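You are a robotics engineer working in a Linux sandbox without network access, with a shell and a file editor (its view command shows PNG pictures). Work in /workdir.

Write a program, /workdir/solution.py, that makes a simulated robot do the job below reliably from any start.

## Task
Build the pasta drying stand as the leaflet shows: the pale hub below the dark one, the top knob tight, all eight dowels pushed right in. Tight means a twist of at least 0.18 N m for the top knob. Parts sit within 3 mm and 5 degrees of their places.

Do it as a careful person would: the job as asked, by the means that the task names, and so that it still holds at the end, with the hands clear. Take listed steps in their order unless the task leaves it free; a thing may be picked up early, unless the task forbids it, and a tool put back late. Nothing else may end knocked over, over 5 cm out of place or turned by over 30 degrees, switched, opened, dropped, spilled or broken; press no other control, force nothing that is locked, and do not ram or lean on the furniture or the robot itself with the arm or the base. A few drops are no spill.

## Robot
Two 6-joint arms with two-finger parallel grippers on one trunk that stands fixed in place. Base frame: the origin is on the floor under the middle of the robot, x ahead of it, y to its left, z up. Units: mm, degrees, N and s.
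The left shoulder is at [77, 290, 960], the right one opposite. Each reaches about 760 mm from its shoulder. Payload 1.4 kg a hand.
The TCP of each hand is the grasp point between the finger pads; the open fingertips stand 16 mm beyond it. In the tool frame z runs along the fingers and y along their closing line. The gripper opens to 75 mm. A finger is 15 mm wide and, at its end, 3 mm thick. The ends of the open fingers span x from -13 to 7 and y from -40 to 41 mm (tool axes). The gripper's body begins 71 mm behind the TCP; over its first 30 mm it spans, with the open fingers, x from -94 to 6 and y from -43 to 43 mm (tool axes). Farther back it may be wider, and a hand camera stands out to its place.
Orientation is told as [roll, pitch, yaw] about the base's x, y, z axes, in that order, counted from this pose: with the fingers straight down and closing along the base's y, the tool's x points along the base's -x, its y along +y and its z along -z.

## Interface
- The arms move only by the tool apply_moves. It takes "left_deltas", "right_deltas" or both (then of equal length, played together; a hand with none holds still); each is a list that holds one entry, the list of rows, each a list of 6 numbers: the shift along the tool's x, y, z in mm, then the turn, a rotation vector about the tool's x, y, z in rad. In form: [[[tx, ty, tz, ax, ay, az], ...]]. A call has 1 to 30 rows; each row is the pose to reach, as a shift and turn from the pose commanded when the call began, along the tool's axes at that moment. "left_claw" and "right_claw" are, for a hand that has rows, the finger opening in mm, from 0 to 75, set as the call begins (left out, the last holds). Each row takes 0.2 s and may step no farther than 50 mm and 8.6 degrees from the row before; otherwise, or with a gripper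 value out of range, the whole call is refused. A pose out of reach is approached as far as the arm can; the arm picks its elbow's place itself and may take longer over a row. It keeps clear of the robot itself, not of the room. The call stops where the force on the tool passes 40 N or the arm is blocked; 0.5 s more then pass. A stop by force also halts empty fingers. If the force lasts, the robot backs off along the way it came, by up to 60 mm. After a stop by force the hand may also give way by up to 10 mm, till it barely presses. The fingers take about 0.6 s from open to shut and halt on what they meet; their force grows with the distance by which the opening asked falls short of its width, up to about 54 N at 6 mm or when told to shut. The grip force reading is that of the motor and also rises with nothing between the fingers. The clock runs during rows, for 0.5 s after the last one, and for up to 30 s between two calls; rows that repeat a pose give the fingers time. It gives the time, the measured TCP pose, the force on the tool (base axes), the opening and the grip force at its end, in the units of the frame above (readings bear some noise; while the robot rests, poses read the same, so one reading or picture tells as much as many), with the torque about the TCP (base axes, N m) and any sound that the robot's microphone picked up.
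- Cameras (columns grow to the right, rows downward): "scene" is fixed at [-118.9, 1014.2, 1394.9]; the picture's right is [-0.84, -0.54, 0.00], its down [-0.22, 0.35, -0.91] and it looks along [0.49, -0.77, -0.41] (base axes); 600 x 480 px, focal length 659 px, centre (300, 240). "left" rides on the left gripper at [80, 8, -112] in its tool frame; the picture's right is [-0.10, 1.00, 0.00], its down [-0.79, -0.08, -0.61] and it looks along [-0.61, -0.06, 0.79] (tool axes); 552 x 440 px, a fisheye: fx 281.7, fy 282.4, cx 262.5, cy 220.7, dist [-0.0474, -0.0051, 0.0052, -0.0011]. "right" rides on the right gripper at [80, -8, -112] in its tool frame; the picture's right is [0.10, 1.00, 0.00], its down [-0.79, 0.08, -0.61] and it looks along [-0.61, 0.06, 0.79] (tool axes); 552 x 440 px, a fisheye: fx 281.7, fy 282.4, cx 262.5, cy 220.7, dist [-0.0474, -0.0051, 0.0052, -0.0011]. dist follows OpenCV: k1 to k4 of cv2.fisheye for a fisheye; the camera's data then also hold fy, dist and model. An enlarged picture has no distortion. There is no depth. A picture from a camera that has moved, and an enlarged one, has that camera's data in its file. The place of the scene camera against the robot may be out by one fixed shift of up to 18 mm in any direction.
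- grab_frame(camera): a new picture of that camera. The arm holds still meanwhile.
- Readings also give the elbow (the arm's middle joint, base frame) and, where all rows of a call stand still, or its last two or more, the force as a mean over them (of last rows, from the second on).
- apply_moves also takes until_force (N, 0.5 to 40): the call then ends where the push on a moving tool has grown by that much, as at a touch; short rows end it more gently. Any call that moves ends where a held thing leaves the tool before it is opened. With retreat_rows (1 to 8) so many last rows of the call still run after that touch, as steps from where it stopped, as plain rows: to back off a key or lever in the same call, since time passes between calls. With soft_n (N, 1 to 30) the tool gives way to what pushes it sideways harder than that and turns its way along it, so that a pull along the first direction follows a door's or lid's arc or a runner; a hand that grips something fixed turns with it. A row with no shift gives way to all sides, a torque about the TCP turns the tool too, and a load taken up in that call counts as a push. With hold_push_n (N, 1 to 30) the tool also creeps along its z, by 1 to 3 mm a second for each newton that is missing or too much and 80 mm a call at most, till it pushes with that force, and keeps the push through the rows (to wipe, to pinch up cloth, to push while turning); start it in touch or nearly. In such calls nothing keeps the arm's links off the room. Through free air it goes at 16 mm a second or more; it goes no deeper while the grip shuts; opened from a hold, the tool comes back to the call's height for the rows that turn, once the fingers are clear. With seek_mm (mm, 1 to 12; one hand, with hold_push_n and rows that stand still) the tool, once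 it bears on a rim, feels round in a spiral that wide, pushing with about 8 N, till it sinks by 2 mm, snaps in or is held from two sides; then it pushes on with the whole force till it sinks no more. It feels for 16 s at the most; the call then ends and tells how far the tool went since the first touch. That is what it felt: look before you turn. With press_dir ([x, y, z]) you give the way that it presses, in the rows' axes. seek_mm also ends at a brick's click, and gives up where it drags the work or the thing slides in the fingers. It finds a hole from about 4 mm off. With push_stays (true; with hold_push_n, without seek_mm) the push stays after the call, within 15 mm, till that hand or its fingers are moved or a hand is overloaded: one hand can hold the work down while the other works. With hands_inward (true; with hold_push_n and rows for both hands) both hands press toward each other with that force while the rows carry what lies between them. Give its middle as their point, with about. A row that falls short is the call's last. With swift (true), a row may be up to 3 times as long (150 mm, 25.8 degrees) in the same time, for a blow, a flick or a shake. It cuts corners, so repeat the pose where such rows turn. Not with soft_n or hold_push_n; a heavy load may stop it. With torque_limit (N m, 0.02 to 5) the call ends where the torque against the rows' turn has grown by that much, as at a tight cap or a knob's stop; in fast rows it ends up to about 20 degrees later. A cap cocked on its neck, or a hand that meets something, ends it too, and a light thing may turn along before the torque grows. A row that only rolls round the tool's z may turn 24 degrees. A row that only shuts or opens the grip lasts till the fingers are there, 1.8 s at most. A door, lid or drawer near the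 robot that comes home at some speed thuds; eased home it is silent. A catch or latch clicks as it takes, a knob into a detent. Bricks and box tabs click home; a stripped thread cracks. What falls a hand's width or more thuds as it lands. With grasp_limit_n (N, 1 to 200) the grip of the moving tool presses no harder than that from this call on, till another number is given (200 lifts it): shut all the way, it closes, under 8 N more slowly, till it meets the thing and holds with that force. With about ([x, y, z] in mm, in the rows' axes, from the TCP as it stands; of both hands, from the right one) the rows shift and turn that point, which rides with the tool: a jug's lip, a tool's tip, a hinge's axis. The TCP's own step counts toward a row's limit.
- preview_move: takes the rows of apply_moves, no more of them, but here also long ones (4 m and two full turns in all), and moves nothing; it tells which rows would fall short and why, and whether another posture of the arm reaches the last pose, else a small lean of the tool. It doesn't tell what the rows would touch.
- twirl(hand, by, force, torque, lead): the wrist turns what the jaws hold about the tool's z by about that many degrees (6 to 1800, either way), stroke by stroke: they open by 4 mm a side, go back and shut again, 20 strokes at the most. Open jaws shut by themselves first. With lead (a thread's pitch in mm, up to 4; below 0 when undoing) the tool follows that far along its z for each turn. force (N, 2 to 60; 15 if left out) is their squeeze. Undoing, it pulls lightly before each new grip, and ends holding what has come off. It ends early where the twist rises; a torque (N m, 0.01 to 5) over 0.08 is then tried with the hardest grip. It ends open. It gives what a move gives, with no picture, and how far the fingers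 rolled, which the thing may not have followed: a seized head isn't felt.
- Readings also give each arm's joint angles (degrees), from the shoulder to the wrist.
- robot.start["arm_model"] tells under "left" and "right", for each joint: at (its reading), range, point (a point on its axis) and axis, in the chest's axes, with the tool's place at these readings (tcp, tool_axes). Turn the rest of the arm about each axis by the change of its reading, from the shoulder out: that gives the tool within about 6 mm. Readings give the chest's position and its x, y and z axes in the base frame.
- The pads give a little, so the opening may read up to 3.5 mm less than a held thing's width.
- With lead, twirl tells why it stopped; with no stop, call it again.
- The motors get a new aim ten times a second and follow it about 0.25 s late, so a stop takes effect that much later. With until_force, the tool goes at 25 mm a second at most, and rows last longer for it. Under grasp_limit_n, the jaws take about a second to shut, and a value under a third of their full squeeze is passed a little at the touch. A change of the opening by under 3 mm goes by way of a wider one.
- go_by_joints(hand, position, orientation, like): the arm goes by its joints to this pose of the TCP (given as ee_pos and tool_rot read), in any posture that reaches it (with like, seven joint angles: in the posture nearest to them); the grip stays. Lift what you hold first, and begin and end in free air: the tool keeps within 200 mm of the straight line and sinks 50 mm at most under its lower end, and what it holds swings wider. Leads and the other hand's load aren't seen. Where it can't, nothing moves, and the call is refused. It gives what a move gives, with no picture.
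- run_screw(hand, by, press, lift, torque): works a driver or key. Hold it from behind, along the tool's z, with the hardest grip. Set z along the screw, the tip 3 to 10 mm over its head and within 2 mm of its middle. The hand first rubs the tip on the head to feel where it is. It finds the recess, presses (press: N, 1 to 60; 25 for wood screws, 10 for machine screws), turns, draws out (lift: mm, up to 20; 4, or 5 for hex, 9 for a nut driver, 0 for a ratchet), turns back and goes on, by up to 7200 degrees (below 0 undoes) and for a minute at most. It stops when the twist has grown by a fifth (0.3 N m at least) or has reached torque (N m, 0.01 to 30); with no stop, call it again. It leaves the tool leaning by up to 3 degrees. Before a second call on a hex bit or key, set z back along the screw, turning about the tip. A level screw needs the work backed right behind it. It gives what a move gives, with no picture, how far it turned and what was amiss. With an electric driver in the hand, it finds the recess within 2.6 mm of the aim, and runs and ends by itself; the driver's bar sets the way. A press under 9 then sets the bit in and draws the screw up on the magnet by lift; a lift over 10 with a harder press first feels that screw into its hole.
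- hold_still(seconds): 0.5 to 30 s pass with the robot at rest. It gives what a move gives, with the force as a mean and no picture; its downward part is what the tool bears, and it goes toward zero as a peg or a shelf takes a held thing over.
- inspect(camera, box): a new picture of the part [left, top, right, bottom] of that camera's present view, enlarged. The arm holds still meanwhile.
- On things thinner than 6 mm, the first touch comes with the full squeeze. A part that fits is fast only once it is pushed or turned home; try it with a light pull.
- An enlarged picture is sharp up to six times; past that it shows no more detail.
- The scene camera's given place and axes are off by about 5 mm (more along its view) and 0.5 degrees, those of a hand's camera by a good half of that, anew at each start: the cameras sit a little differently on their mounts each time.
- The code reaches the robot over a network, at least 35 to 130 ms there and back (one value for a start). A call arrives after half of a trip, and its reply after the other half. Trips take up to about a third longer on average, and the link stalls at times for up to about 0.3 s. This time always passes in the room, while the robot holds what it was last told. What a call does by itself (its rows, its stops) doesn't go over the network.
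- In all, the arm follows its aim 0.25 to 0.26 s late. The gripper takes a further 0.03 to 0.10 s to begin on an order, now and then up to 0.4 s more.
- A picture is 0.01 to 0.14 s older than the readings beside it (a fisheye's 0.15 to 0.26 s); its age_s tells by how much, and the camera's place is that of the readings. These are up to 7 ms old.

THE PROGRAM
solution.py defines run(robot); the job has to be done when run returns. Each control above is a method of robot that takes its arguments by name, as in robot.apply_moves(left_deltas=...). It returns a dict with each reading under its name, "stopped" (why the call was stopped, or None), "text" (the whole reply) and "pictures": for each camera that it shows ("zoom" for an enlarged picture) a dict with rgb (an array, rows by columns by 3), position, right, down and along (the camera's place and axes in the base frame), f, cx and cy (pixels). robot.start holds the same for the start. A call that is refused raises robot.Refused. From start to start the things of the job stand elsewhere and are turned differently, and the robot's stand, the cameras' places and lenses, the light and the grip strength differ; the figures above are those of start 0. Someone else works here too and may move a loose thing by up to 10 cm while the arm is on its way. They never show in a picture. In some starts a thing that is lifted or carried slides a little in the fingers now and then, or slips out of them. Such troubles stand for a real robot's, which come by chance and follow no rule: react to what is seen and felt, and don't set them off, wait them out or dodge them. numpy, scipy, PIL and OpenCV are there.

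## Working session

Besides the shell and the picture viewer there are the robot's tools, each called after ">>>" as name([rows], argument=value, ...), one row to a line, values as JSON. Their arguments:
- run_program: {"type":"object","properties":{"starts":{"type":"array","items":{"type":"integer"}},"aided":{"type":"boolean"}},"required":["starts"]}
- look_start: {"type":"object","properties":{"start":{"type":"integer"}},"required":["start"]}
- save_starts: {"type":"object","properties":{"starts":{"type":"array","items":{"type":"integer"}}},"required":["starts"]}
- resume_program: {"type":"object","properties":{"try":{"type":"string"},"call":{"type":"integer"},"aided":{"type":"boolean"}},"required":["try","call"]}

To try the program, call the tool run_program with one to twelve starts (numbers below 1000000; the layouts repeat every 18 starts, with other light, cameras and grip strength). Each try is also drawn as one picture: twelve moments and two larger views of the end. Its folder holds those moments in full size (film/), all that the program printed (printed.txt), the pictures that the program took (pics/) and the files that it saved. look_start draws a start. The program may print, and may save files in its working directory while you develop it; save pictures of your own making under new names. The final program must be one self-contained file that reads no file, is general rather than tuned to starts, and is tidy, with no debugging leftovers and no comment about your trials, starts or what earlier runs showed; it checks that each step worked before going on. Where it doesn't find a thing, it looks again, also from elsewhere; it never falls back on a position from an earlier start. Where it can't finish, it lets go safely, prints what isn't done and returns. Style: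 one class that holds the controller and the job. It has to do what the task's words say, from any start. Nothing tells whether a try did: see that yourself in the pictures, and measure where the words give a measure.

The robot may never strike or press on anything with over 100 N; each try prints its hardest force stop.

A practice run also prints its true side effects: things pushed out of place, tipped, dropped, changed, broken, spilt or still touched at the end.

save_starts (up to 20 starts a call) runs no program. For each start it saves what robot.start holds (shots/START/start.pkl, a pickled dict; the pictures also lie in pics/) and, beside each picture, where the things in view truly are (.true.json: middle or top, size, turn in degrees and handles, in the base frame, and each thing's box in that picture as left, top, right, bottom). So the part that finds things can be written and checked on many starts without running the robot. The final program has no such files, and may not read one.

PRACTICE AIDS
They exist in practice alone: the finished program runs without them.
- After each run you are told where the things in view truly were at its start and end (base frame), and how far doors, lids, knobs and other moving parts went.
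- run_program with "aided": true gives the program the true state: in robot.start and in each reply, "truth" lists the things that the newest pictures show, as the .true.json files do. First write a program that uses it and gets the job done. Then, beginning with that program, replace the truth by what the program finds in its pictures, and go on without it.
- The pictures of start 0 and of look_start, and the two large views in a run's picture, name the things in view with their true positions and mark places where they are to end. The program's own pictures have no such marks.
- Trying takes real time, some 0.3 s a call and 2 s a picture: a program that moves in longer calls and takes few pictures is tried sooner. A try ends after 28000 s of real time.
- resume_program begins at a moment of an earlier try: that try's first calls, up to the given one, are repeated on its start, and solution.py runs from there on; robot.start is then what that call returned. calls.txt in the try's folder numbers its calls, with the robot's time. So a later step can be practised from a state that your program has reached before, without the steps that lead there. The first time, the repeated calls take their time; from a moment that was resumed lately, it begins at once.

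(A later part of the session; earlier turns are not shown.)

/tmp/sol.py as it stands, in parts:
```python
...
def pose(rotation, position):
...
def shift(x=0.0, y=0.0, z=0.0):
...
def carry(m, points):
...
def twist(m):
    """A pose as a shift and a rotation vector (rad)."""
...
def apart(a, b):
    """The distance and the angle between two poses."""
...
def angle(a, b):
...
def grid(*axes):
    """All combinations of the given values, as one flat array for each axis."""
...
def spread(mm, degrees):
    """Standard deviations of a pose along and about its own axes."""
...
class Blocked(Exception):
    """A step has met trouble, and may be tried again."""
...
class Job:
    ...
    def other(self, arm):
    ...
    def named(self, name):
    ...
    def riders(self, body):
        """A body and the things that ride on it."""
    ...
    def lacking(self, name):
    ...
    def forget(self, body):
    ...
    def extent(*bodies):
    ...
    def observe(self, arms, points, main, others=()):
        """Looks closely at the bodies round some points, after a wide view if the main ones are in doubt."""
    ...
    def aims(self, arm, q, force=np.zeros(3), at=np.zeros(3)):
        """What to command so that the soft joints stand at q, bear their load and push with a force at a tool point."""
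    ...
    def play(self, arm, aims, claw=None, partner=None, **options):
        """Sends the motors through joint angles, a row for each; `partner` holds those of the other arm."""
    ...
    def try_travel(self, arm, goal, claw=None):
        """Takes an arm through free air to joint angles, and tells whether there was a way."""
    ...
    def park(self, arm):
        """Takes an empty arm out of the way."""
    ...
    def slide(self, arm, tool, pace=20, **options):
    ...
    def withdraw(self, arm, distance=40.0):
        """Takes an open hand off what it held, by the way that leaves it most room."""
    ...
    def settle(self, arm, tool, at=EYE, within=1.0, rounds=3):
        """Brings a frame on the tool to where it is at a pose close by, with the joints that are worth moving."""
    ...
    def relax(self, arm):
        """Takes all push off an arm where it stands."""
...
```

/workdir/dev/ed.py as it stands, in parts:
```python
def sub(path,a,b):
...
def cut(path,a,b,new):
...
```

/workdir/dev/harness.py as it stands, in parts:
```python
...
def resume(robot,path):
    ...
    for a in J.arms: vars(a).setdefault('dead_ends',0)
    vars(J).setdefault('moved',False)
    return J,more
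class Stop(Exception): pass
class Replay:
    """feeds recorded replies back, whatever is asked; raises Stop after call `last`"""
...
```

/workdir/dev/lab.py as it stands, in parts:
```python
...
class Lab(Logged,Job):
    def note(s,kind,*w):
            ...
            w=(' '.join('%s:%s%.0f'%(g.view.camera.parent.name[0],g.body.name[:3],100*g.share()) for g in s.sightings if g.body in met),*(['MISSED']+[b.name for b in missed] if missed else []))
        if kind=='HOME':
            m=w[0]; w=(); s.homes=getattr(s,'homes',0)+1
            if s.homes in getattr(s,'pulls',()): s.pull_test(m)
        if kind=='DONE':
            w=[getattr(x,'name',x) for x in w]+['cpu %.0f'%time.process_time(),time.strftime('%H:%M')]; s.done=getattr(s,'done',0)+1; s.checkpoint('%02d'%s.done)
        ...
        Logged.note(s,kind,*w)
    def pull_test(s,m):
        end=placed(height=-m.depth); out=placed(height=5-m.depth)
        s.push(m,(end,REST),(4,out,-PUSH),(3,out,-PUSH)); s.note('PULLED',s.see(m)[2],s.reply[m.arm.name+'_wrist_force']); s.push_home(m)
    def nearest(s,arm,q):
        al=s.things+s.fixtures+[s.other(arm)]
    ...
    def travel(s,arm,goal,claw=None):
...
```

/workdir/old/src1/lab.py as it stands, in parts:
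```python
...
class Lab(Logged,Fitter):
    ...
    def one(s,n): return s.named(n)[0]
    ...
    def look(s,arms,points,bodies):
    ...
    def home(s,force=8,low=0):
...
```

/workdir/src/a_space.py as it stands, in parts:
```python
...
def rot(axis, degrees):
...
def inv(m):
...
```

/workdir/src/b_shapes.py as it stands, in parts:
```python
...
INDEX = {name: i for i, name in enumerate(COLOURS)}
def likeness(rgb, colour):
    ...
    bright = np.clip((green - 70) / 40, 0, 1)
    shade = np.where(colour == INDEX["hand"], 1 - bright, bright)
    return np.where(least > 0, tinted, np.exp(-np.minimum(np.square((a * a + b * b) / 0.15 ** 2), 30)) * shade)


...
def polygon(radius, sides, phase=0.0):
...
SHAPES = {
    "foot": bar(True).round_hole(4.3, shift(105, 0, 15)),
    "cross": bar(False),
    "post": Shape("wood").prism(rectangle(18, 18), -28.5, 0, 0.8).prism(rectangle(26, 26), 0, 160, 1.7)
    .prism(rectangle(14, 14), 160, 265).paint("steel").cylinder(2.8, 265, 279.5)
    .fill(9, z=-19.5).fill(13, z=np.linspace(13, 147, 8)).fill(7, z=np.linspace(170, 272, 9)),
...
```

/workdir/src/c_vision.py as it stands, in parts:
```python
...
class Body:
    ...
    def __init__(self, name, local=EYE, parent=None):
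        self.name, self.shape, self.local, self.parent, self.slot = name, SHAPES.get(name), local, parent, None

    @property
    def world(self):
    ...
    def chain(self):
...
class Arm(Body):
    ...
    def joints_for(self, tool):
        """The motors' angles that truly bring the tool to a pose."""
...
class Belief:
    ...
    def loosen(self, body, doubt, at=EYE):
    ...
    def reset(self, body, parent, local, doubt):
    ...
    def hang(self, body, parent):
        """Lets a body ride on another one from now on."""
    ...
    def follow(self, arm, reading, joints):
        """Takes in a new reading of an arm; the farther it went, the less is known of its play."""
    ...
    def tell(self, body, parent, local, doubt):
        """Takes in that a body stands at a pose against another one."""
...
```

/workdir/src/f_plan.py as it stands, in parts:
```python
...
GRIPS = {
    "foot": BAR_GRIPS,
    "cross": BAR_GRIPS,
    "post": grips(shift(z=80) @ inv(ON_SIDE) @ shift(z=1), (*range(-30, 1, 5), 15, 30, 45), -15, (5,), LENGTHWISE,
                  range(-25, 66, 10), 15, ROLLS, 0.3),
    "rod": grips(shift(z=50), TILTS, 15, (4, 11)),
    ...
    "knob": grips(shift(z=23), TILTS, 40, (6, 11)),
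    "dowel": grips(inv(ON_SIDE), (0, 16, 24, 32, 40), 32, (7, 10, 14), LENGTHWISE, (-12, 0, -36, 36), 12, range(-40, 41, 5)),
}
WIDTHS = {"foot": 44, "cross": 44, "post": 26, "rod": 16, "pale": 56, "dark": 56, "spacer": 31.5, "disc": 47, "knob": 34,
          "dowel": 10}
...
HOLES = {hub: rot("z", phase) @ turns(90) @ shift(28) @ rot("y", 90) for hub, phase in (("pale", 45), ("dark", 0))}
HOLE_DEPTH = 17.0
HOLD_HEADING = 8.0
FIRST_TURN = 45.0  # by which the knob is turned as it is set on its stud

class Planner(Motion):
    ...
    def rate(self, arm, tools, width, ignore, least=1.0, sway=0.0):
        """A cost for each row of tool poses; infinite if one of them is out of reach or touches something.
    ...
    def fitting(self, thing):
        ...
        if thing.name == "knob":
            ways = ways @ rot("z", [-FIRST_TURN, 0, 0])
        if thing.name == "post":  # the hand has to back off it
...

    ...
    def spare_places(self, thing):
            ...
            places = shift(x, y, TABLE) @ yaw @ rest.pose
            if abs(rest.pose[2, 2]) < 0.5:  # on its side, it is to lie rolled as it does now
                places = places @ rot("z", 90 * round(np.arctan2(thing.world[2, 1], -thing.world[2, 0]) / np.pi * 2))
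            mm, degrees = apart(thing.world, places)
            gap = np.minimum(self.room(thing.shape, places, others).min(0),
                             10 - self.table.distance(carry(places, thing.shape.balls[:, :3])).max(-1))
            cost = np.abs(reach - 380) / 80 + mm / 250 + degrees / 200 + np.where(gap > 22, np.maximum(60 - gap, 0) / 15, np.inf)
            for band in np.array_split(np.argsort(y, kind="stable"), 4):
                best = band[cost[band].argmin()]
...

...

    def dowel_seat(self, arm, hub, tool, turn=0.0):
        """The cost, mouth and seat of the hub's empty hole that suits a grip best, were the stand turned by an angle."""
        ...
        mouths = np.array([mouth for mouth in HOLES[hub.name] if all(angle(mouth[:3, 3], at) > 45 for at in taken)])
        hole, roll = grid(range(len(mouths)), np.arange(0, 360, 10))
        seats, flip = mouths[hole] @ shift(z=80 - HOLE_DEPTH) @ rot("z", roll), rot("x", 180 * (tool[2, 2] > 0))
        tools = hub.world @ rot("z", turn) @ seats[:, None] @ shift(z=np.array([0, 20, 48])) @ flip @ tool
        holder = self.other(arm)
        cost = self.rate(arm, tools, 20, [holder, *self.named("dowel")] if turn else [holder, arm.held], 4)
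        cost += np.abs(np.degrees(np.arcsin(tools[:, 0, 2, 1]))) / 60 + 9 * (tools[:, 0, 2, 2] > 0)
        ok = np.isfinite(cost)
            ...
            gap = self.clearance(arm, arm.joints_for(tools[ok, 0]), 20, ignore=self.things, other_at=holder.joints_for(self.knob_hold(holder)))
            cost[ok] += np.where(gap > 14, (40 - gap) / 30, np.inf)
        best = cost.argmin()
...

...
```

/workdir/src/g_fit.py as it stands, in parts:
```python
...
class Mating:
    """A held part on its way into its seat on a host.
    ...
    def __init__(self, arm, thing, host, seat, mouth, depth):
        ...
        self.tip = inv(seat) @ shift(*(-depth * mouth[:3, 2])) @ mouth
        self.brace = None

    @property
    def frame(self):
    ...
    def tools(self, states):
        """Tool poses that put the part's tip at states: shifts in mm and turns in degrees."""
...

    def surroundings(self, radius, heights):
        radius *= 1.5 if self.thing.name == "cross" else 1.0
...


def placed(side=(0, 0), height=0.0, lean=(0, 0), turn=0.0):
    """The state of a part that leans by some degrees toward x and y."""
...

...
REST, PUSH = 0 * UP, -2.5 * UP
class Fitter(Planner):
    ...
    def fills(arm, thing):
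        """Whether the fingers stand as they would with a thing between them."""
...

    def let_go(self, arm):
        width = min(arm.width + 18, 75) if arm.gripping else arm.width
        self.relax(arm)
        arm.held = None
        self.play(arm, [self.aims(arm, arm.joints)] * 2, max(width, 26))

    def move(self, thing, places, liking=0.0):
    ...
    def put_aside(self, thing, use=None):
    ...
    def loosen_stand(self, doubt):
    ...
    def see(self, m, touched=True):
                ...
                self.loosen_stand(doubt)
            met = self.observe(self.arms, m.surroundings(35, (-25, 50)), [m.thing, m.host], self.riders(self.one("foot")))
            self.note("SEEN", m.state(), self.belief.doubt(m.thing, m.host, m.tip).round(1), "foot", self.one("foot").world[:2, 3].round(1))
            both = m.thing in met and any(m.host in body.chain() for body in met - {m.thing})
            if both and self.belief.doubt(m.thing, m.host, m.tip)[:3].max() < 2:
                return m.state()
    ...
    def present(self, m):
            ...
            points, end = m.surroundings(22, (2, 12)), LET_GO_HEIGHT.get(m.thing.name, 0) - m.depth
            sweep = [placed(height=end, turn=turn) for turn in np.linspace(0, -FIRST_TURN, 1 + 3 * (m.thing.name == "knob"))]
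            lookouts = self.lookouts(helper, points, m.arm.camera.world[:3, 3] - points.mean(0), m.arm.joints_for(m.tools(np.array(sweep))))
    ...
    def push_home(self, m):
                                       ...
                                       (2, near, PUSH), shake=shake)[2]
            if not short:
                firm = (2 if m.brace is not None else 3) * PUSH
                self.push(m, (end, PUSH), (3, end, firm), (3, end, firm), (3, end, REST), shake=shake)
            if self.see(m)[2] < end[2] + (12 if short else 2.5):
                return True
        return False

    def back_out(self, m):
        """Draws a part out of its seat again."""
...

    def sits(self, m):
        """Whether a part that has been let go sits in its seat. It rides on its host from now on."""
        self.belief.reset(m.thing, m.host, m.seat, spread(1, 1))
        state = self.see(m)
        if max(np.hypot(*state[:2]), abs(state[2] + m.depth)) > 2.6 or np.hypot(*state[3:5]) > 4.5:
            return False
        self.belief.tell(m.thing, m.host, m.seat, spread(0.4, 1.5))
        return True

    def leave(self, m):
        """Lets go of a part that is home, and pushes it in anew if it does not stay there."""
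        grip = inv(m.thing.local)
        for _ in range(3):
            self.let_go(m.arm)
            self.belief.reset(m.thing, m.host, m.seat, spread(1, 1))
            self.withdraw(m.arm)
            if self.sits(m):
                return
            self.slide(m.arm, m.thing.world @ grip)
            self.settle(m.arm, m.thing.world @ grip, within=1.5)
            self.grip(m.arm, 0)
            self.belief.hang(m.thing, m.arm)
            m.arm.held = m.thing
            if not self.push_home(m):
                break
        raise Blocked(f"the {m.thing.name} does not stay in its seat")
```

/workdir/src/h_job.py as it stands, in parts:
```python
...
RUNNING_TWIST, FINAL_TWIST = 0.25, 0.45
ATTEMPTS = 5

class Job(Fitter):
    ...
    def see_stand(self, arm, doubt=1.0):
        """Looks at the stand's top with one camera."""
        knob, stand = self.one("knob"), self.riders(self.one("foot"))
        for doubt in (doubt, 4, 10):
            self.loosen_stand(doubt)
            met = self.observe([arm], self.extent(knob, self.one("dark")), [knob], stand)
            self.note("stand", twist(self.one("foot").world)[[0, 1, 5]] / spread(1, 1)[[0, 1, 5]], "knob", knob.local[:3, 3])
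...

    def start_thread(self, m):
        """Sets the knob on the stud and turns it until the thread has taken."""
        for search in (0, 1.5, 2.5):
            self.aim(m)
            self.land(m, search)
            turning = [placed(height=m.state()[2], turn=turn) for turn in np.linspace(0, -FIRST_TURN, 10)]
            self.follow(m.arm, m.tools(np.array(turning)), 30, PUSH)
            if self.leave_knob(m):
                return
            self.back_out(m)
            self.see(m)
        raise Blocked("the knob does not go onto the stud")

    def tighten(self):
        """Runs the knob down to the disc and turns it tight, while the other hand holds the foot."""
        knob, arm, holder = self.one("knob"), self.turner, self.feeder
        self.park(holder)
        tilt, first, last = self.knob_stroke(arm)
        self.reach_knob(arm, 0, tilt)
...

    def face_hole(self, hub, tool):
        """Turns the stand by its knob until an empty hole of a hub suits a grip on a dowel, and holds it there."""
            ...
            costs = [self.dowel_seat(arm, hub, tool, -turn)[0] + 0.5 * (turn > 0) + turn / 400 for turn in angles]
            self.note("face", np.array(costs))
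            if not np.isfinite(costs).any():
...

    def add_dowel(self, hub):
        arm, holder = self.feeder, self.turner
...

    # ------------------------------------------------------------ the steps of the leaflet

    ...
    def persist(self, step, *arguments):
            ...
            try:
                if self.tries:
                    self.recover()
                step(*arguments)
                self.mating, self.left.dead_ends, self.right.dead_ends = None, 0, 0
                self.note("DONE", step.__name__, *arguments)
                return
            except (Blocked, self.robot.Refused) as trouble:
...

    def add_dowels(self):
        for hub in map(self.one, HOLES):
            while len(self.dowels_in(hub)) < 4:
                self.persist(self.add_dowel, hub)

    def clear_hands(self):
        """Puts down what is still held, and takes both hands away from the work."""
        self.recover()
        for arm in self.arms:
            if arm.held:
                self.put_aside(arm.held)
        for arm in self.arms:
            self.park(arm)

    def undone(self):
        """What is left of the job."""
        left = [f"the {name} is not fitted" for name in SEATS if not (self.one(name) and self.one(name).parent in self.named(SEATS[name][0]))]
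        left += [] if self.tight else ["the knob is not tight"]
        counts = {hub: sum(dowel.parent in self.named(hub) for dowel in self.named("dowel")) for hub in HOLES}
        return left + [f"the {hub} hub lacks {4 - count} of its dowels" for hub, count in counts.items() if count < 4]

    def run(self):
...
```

```bash
cd /workdir && PYTHONPATH=dev python3 - <<'E'
from ed import *
# steel of any brightness
sub('b_shapes.py','''    shade = np.where(colour == INDEX["hand"], 1 - bright, bright)
''','''    shade = np.select([colour == INDEX["hand"], colour == INDEX["white"]], [1 - bright, bright], 1.0)
''')
# plan
sub('f_plan.py','LENGTHWISE, (-12, 0, -36, 36), 12, range(-40, 41, 5))','LENGTHWISE, (-24, -12, 0, -36, 30), 22, range(-40, 41, 5))')
sub('f_plan.py','''HOLE_DEPTH = 17.0
''','''HOLE_DEPTH = 17.0
DROOP = shift(z=-5) @ rot("y", 3.7) @ shift(z=5.6)  # of a dowel that is let go, in the frame of its hole's mouth
''')
sub('f_plan.py','''FIRST_TURN = 45.0  # by which the knob is turned as it is set on its stud''','''KNOB_TURNS = (24.0, -21.0)  # back until the knob drops onto its stud, then on until the thread takes''')
sub('f_plan.py','''ways = ways @ rot("z", [-FIRST_TURN, 0, 0])''','''ways = np.vstack([shift(z=depth - 8) @ rot("z", KNOB_TURNS), ways[1:]])''')
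cut('f_plan.py','''            if abs(rest.pose[2, 2]) < 0.5:  # on its side''','''            mm, degrees = apart''','''            if abs(rest.pose[2, 2]) < 0.5:  # on its side, it is to lie rolled as it does now
                roll = np.degrees(np.arctan2(thing.world[2, 1], -thing.world[2, 0]))
                places = places @ rot("z", 90 * round(roll / 90) if thing.name in ("post", *HOLES) else roll)
''')
sub('f_plan.py','''np.where(gap > 22, np.maximum(60 - gap, 0) / 15, np.inf)
            for band in np.array_split(np.argsort(y, kind="stable"), 4):''','''np.where(gap > 22, np.maximum(75 - gap, 0) / 15, np.inf)
            for band in np.array_split(np.argsort(y, kind="stable"), 7):''')
cut('f_plan.py','''    def dowel_seat(''','''        hole, roll = grid(''','''    def dowel_seat(self, hub, mouths, tool, turn=0.0):
        """The cost, mouth and seat of the one of some holes that suits a grip best, were the stand turned by an angle."""
        arm, holder = self.feeder, self.turner
''')
sub('f_plan.py','''        holder = self.other(arm)
        cost = self.rate(arm, tools, 20, [holder, *self.named("dowel")] if turn else [holder, arm.held], 4)
''','''        there = [dowel for dowel in self.named("dowel") if turn or dowel is arm.held or dowel.parent is hub]
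        cost = self.rate(arm, tools, 20, [holder, *there], 4)
''')
sub('f_plan.py','np.where(gap > 14, (40 - gap) / 30, np.inf)','np.where(gap > 14, (40 - gap) / 20, np.inf)')
# fit
sub('g_fit.py','''        self.brace = None

''','''        self.rest = mouth @ DROOP @ inv(mouth) @ seat if thing.name == "dowel" else seat
        self.brace = None

''')
cut('g_fit.py','''    def surroundings(''','''def placed(''','''    def astray(self):
        """The state, counted from that of the part at rest in its seat."""
        return self.state() - twist(inv(self.mouth) @ self.rest @ self.tip) / spread(1, 1)

    def surroundings(self, radius, heights):
        radius *= 1.5 if self.thing.name == "cross" else 1.0
        return carry(self.frame, np.vstack([np.c_[polygon(radius, 4), np.full(4, z)] for z in heights]))

    def scene(self):
        """The points round which the cameras are to look."""
        if self.thing.name == "dowel":
            return self.surroundings(35, (-25, 50)) if self.arm.held else self.surroundings(18, (-35, 150))
        sunk = min(self.state()[2], 0) if self.host.name == "post" else 0
        return self.surroundings(35, (sunk - 25, max(sunk + 50, 10)))


''')
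sub('g_fit.py','''    def let_go(self, arm):
        width = min(arm.width + 18, 75) if arm.gripping else arm.width
        self.relax(arm)
        arm.held = None
        self.play(arm, [self.aims(arm, arm.joints)] * 2, max(width, 26))
''','''    def let_go(self, arm, pushing=False):
        width = min(arm.width + 18, 75) if arm.gripping else arm.width
        if not pushing:
            self.relax(arm)
        arm.held = None
        self.play(arm, [arm.command if pushing else self.aims(arm, arm.joints)] * 2, max(width, 26))
''')
sub('g_fit.py','self.observe(self.arms, m.surroundings(35, (-25, 50)), ','self.observe(self.arms, m.scene(), ')
sub('g_fit.py','''            both = m.thing in met and any(m.host in body.chain() for body in met - {m.thing})
            if both and self.belief.doubt(m.thing, m.host, m.tip)[:3].max() < 2:''','''            host_checked = doubt or any(m.host in body.chain() for body in met - {m.thing})
            if m.thing in met and host_checked and self.belief.doubt(m.thing, m.host, m.tip)[:3].max() < 2:''')
sub('g_fit.py','''np.linspace(0, -FIRST_TURN, 1 + 3 * (m.thing.name == "knob"))]''','''(np.linspace(*KNOB_TURNS, 4) if m.thing.name == "knob" else [0])]''')
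cut('g_fit.py','''            if not short:
                firm''','''        return False

    def back_out''','''            if not short:
                firm, last = (1.3 * PUSH, 0.5 * PUSH) if m.thing.name == "dowel" else (3 * PUSH, REST)
                self.push(m, (end, PUSH), (3, end, firm), (3, end, firm), (3, end, last), shake=shake)
            if self.see(m)[2] < end[2] + (12 if short else 3.5 if m.thing.name == "dowel" else 2.5):
                return True
''')
cut('g_fit.py','''    def sits(self, m):''',None,'''    def sits(self, m):
        """Whether a part that has been let go sits in its seat. It rides on its host from now on."""
        self.belief.reset(m.thing, m.host, m.rest, spread(1, 1))
        self.see(m)
        off = m.astray()
        self.note("SITS", off)
        if max(np.hypot(*off[:2]), off[2]) > 2.6 or np.hypot(*off[3:5]) > 4.5:
            return False
        self.belief.tell(m.thing, m.host, m.rest, spread((2, 2, 0.5) if m.thing.name == "dowel" else 0.4, 1.5))
        return True

    def push_again(self, m, grip):
        """Takes hold of a part that sticks out of its seat, and pushes it home."""
        self.slide(m.arm, m.thing.world @ grip)
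        self.settle(m.arm, m.thing.world @ grip, within=1.5)
        self.grip(m.arm, 0)
        if not self.fills(m.arm, m.thing):
            raise Blocked(f"the {m.thing.name} is not between the fingers")
        self.belief.hang(m.thing, m.arm)
        m.arm.held = m.thing
        if not self.push_home(m):
            raise Blocked(f"the {m.thing.name} does not go home")

    def leave(self, m):
        """Lets go of a part that is home, and pushes it in anew if it does not stay there."""
        grip = inv(m.thing.local)
        for _ in range(3):
            self.let_go(m.arm, pushing=m.thing.name == "dowel")
            self.belief.reset(m.thing, m.host, m.rest, spread(1, 1))
            if m.brace is not None:
                self.relax(self.other(m.arm))
            self.withdraw(m.arm)
            if self.sits(m):
                return
            self.push_again(m, grip)
        raise Blocked(f"the {m.thing.name} does not stay in its seat")
''')
# job
sub('h_job.py','ATTEMPTS = 5','ATTEMPTS = 8')
cut('h_job.py','''    def start_thread(''','''    def tighten(''','''    def start_thread(self, m):
        """Sets the knob on the stud, turns it back until it drops, and then on until the thread has taken."""
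        back, on = KNOB_TURNS
        for search in (0, 0, 1.5):
            self.aim(m)
            state = self.land(m, search)
            aim = placed(height=state[2] - 1)
            state = self.push(m, (aim, PUSH), (7, turned := aim + placed(turn=back), PUSH), (3, turned, PUSH))
            if state[2] < -3 and self.see(m)[2] < -4.5:
                turning = [placed(height=m.state()[2], turn=turn) for turn in np.linspace(back, on, 10)]
                self.follow(m.arm, m.tools(np.array(turning)), 30, PUSH)
                if self.leave_knob(m):
                    return
            self.back_out(m)
            self.see(m)
        raise Blocked("the knob does not go onto the stud")

''')
sub('h_job.py','''        knob, stand = self.one("knob"), self.riders(self.one("foot"))
''','''        knob, stand = self.one("knob"), self.riders(self.one("foot"))
        for dowel in set(self.named("dowel")) & set(stand):
            self.belief.loosen(dowel, spread((0.7, 0.7, 0.3), (0.6, 0.6, 0)))
''')
cut('h_job.py','''    def face_hole(''','''            self.note("face"''','''    def hole_of(self, dowel):
        return min(HOLES[dowel.parent.name], key=lambda mouth: angle(mouth[:3, 3], dowel.local[:3, 3]))

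    def empty_holes(self, hub):
        taken = [self.hole_of(dowel) for dowel in self.dowels_in(hub)]
        return np.array([mouth for mouth in HOLES[hub.name] if not any((mouth == other).all() for other in taken)])

    def face_hole(self, hub, mouths, tool):
        """Turns the stand by its knob until one of some holes suits a grip on a dowel, and holds it there."""
        arm, holder, foot, angles = self.feeder, self.turner, self.one("foot"), np.arange(0, 360, 15)
        for _ in range(12):
            costs = [self.dowel_seat(hub, mouths, tool, -turn)[0] + 0.5 * (turn > 0) + turn / 400 for turn in angles]
''')
cut('h_job.py','''    def add_dowel(self, hub):''','''    # ------------------------------------------------------------ the steps''','''    def dowel_mating(self, dowel, hub, mouths, tool):
        """Sets the stand ready for a dowel in a grip to go into one of some holes."""
        if not self.turner.gripping or np.isinf(self.dowel_seat(hub, mouths, tool)[0]):
            self.face_hole(hub, mouths, tool)
        _, mouth, seat = self.dowel_seat(hub, mouths, tool)
        self.mating = Mating(self.feeder, dowel, hub, seat, mouth, HOLE_DEPTH)
        self.mating.brace = self.turner.joints
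        return self.mating

    def add_dowel(self, hub):
        arm, mouths = self.feeder, self.empty_holes(hub)
        if not len(mouths):
            return
        if not arm.held:
            self.face_hole(hub, mouths, USUAL_DOWEL_GRIP)
            self.take_dowel()
        self.present(m := self.dowel_mating(arm.held, hub, mouths, inv(arm.held.local)))
        for search in (0, 1.5, 2.5):
            self.aim(m)
            height = self.land(m, search)[2]
            if self.push(m, (placed(height=height), PUSH), (4, deeper := placed(height=height - 5), PUSH), (3, deeper, PUSH))[2] < -6:
                if self.push_home(m):
                    return self.leave(m)
            self.back_out(m)
            self.see(m)
        raise Blocked("the dowel does not go in")

    def inspect_dowel(self, dowel):
        """Measures how far a dowel in a hub stands out of its place; one that is gone is forgotten."""
        hub, mouth = dowel.parent, self.hole_of(dowel)
        points = carry(hub.world @ mouth, [[0, 0, z] for z in (5, 70, 140)])
        arm = min(self.arms, key=lambda arm: apart(arm.root, dowel.world)[0])
        if self.tries % 2:
            arm = self.other(arm)
        self.park(self.other(arm))
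        lookouts = self.lookouts(arm, points, points[2] - points[0], self.other(arm).joints)
        if not any(self.try_travel(arm, q, 75) for q in lookouts[self.tries:][:30:6]):
            raise Blocked("a dowel cannot be seen")
        for doubt in (1, 3):
            self.belief.loosen(dowel, doubt * spread((1, 1, 2), (1, 1, 0)))
            self.loosen_stand(0.5 * doubt)
            met = self.observe([arm], self.extent(dowel, hub), [dowel, hub], self.riders(self.one("foot")))
            if {dowel, hub} <= met:
                dowel.out = (inv(mouth) @ dowel.local)[2, 3] - 80 + HOLE_DEPTH
                self.note("OUT", hub.name, round(dowel.out, 2), self.belief.doubt(dowel, hub).round(1), dowel.world[:3, 3].round())
                return
        if self.tries < 2:
            raise Blocked("a dowel cannot be made out")
        self.setbacks += 1
        self.forget(dowel)

    def push_dowel(self, dowel):
        """Pushes a dowel that has worked its way out right in again."""
        hub, arm = dowel.parent, self.feeder
        if dowel in self.things and hub.name in HOLES:
            m = self.dowel_mating(dowel, hub, self.hole_of(dowel)[None], USUAL_DOWEL_GRIP)
            self.belief.reset(dowel, hub, m.mouth @ shift(z=dowel.out) @ inv(m.mouth) @ m.rest, spread(1.5, 1.5))
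            self.travel(arm, arm.joints_for(dowel.world @ USUAL_DOWEL_GRIP @ shift(z=-40)), 30)
            self.see(m)
            self.push_again(m, USUAL_DOWEL_GRIP)
            self.leave(m)
            dowel.out = 0.0

''')
cut('h_job.py','''    def add_dowels(self):''','''    def clear_hands(self):''','''    def add_dowels(self):
        """Fills both hubs, looks the dowels over, and puts right those that have not stayed in."""
        for last_round in (False, False, True):
            for hub in map(self.one, HOLES):
                while len(self.dowels_in(hub)) < 4:
                    self.persist(self.add_dowel, hub)
            self.persist(self.clear_hands)
            dowels = sorted(self.named("dowel"), key=lambda dowel: dowel.world[1, 3])
            for dowel in dowels:
                self.persist(self.inspect_dowel, dowel)
            out = [dowel for dowel in dowels if dowel.out > MOST_OUT]
            if last_round or not out and not self.lacking("dowel"):
                return
            for dowel in out:
                self.persist(self.push_dowel, dowel)

''')
sub('h_job.py','''ATTEMPTS = 8
''','''MOST_OUT = 2.6  # by which a dowel may stand out of its hole
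ATTEMPTS = 8
''')
sub('f_plan.py','''WIDTHS = {''','''USUAL_DOWEL_GRIP = GRIPS["dowel"][0][GRIPS["dowel"][1].argmin()]
WIDTHS = {''')
sub('c_vision.py','''        self.name, self.shape, self.local, self.parent, self.slot = name, SHAPES.get(name), local, parent, None
''','''        self.name, self.shape, self.local, self.parent, self.slot = name, SHAPES.get(name), local, parent, None
        self.out = 0.0  # how far it was last seen to stand out of its seat
''')
sub('h_job.py','''        counts = {hub: sum(dowel.parent in self.named(hub) for dowel in self.named("dowel")) for hub in HOLES}
        return left + [f"the {hub} hub lacks {4 - count} of its dowels" for hub, count in counts.items() if count < 4]
''','''        counts = {hub: sum(dowel.parent in self.named(hub) and dowel.out <= MOST_OUT for dowel in self.named("dowel")) for hub in HOLES}
        return left + [f"the {hub} hub has only {count} dowels right in" for hub, count in counts.items() if count < 4]
''')
sub('h_job.py','''                if self.tries:
                    self.recover()
                step''','''                if self.tries:
                    self.recover()
                for arm in self.arms:
                    if arm.held and self.tries % 3 == 2 and self.tries > 2:
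                        self.put_aside(arm.held)
                step''')
sub('h_job.py','''                    if arm.held and self.tries % 3 == 2 and self.tries > 2:''','''                    if arm.held and self.tries in (3, 6):  # a new grip may do better''')
sub('/workdir/dev/harness.py',"""    vars(J).setdefault('moved',False)
""","""    vars(J).setdefault('moved',False)
    for t in J.things: vars(t).setdefault('out',0.0)
    if getattr(J,'mating',None): vars(J.mating).setdefault('rest',J.mating.seat)
""")
cut('/workdir/dev/lab.py',"        if kind=='HOME':","        if kind=='DONE':","")
cut('/workdir/dev/lab.py',"    def pull_test","    def nearest","")
E
grep -n "FIRST_TURN" src/*.py; N=5 dev/orc.sh 035_start12 035_start15; grep -a "OUT\|face" /tmp/oracle/start12/log.txt | sed 's/  */ /g' | cut -c1-150 | tail -14
```

```text
== 035_start12 ok calls 1064 t 1199 cpu 60
cross left 1.9|post right 3.7|rod right 0.6|pale right 1.2|spacer right 1.7|dark right 1.0|disc right 2.4|knob right 0.8|
== 035_start15 ok calls 1095 t 1158 cpu 36
cross right 2.0|post right 1.7|OUT OF SIGHT right|rod right 0.8|pale right 1.7|spacer right 1.7|dark right 1.0|disc right 2.4|knob right 0.8|
830 961.1 face [1.12 1.63 1.75 1.89 1.93 1.86 1.84 1.86 1.98 2.12 2.15 2.09 2.07 2.08 2.2 2.34 2.38 2.31 2.29 2.31 2.43 2.57 2.6 2.54]
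872 998.7 face [1.19 1.63 1.75 1.89 1.93 1.86 1.84 1.86 1.98 2.12 2.15 2.09 2.07 2.08 2.2 2.34 2.38 2.31 2.29 2.55 3.15 2.94 2.68 2.79]
915 1039.3 face [ inf 4.52 2.55 2.27 2.01 2.11 1.91 1.86 1.98 2.12 2.15 2.09 2.07 2.08 2.2 2.34 2.38 2.31 2.29 2.55 3.15 inf inf inf]
923 1055.6 face [1.33 1.88 1.93 2.19 2.08 2.02 2.05 2.1 2.15 2.5 2.32 2.24 2.31 2.75 inf inf inf inf inf 3.47 3.05 2.86 2.76 2.81]
970 1095.8 face [ inf 2.8 2.38 2.17 2.06 1.88 1.84 1.91 2.14 2.08 2.06 2.01 2.16 2.75 inf inf inf inf inf inf inf inf inf inf]
978 1111.1 face [1.33 1.88 1.9 2.28 2.1 2.02 2.08 2.51 4.27 inf inf inf inf inf inf inf inf inf inf 3.53 3.06 2.86 2.77 2.81]
1034 1165.8 OUT pale 0.46 [0. 0. 0. 0. 0. 0.] [ 449. -115. 940.]
1038 1168.7 OUT dark 0.46 [0. 0. 0. 0. 0. 0.] [ 379. -114. 1008.]
1042 1173.8 OUT dark 0.46 [0. 0. 0. 0. 0. 0.] [ 499. -66. 1008.]
1046 1176.3 OUT pale 0.46 [0. 0. 0. 0. 0. 0.] [330. -64. 940.]
1051 1185.4 OUT pale 0.46 [0. 0. 0. 0. 0. 0.] [500. 4. 940.]
1055 1187.9 OUT dark 0.46 [0. 0. 0. 0. 0. 0.] [ 331. 6. 1008.]
1059 1192.6 OUT dark 0.46 [0. 0. 0. 0. 0. 0.] [ 451. 54. 1008.]
1063 1195.7 OUT pale 0.46 [0. 0. 0. 0. 0. 0.] [381. 55. 940.]
```

```bash
cd /workdir; ls; ls src dev; wc -l src/*; cat solution.py | head -30
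```

```text
build.py
dev
old
pics
runs
shots
solution.py
src
start0
v
dev:
G.pkl
__pycache__
a3.py
blind.py
case.py
cases
cmpm.py
dw.py
dw2.py
ed.py
err12.pkl
err8.pkl
exp1.py
exp2.py
exp3.py
exp4.py
exp5.py
geo.py
geofit.py
grab.py
harness.py
kin.py
kin0.py
lab.py
lay.py
lg.sh
marks.py
mont.py
oracle.py
orc.sh
plan.py
rp.py
smoke.py
t1.py
t10.py
t11.py
t12.py
t13.py
t14.py
t15.py
t16.py
t17.py
t18.py
t19.py
t2.py
t20.py
t21.py
t22.py
t23.py
t24.py
t25.py
t26.py
t27.py
t28.py
t29.py
t3.py
t4.py
t5.py
t6.py
t7.py
tr.py
util.py
vis.py

src:
__pycache__
a_space.py
b_shapes.py
c_vision.py
d_sense.py
e_move.py
f_plan.py
g_fit.py
h_job.py
      0 src/__pycache__
    177 src/a_space.py
    216 src/b_shapes.py
    450 src/c_vision.py
    300 src/d_sense.py
    231 src/e_move.py
    279 src/f_plan.py
    370 src/g_fit.py
    415 src/h_job.py
   2438 total
import sys; sys.path.insert(0,'/workdir/dev')
from lab import *
import exp5
def see(s,m,touched=True):
    try: return Job.see(s,m,touched)
    except Blocked as e: s.note('UNSEEN',e); return m.state()
def run(robot):
    s,_=resume(robot,'035_start15/ck_11.pkl'); Lab.see=see; Lab.look_around=lambda s,arm,names=(): s.track([s.wide_view(arm)],s.things)
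    try: exp5.experiment(s)
    except Exception: s.checkpoint('crash'); print(traceback.format_exc()[-600:])wc: src/__pycache__: Is a directory
```

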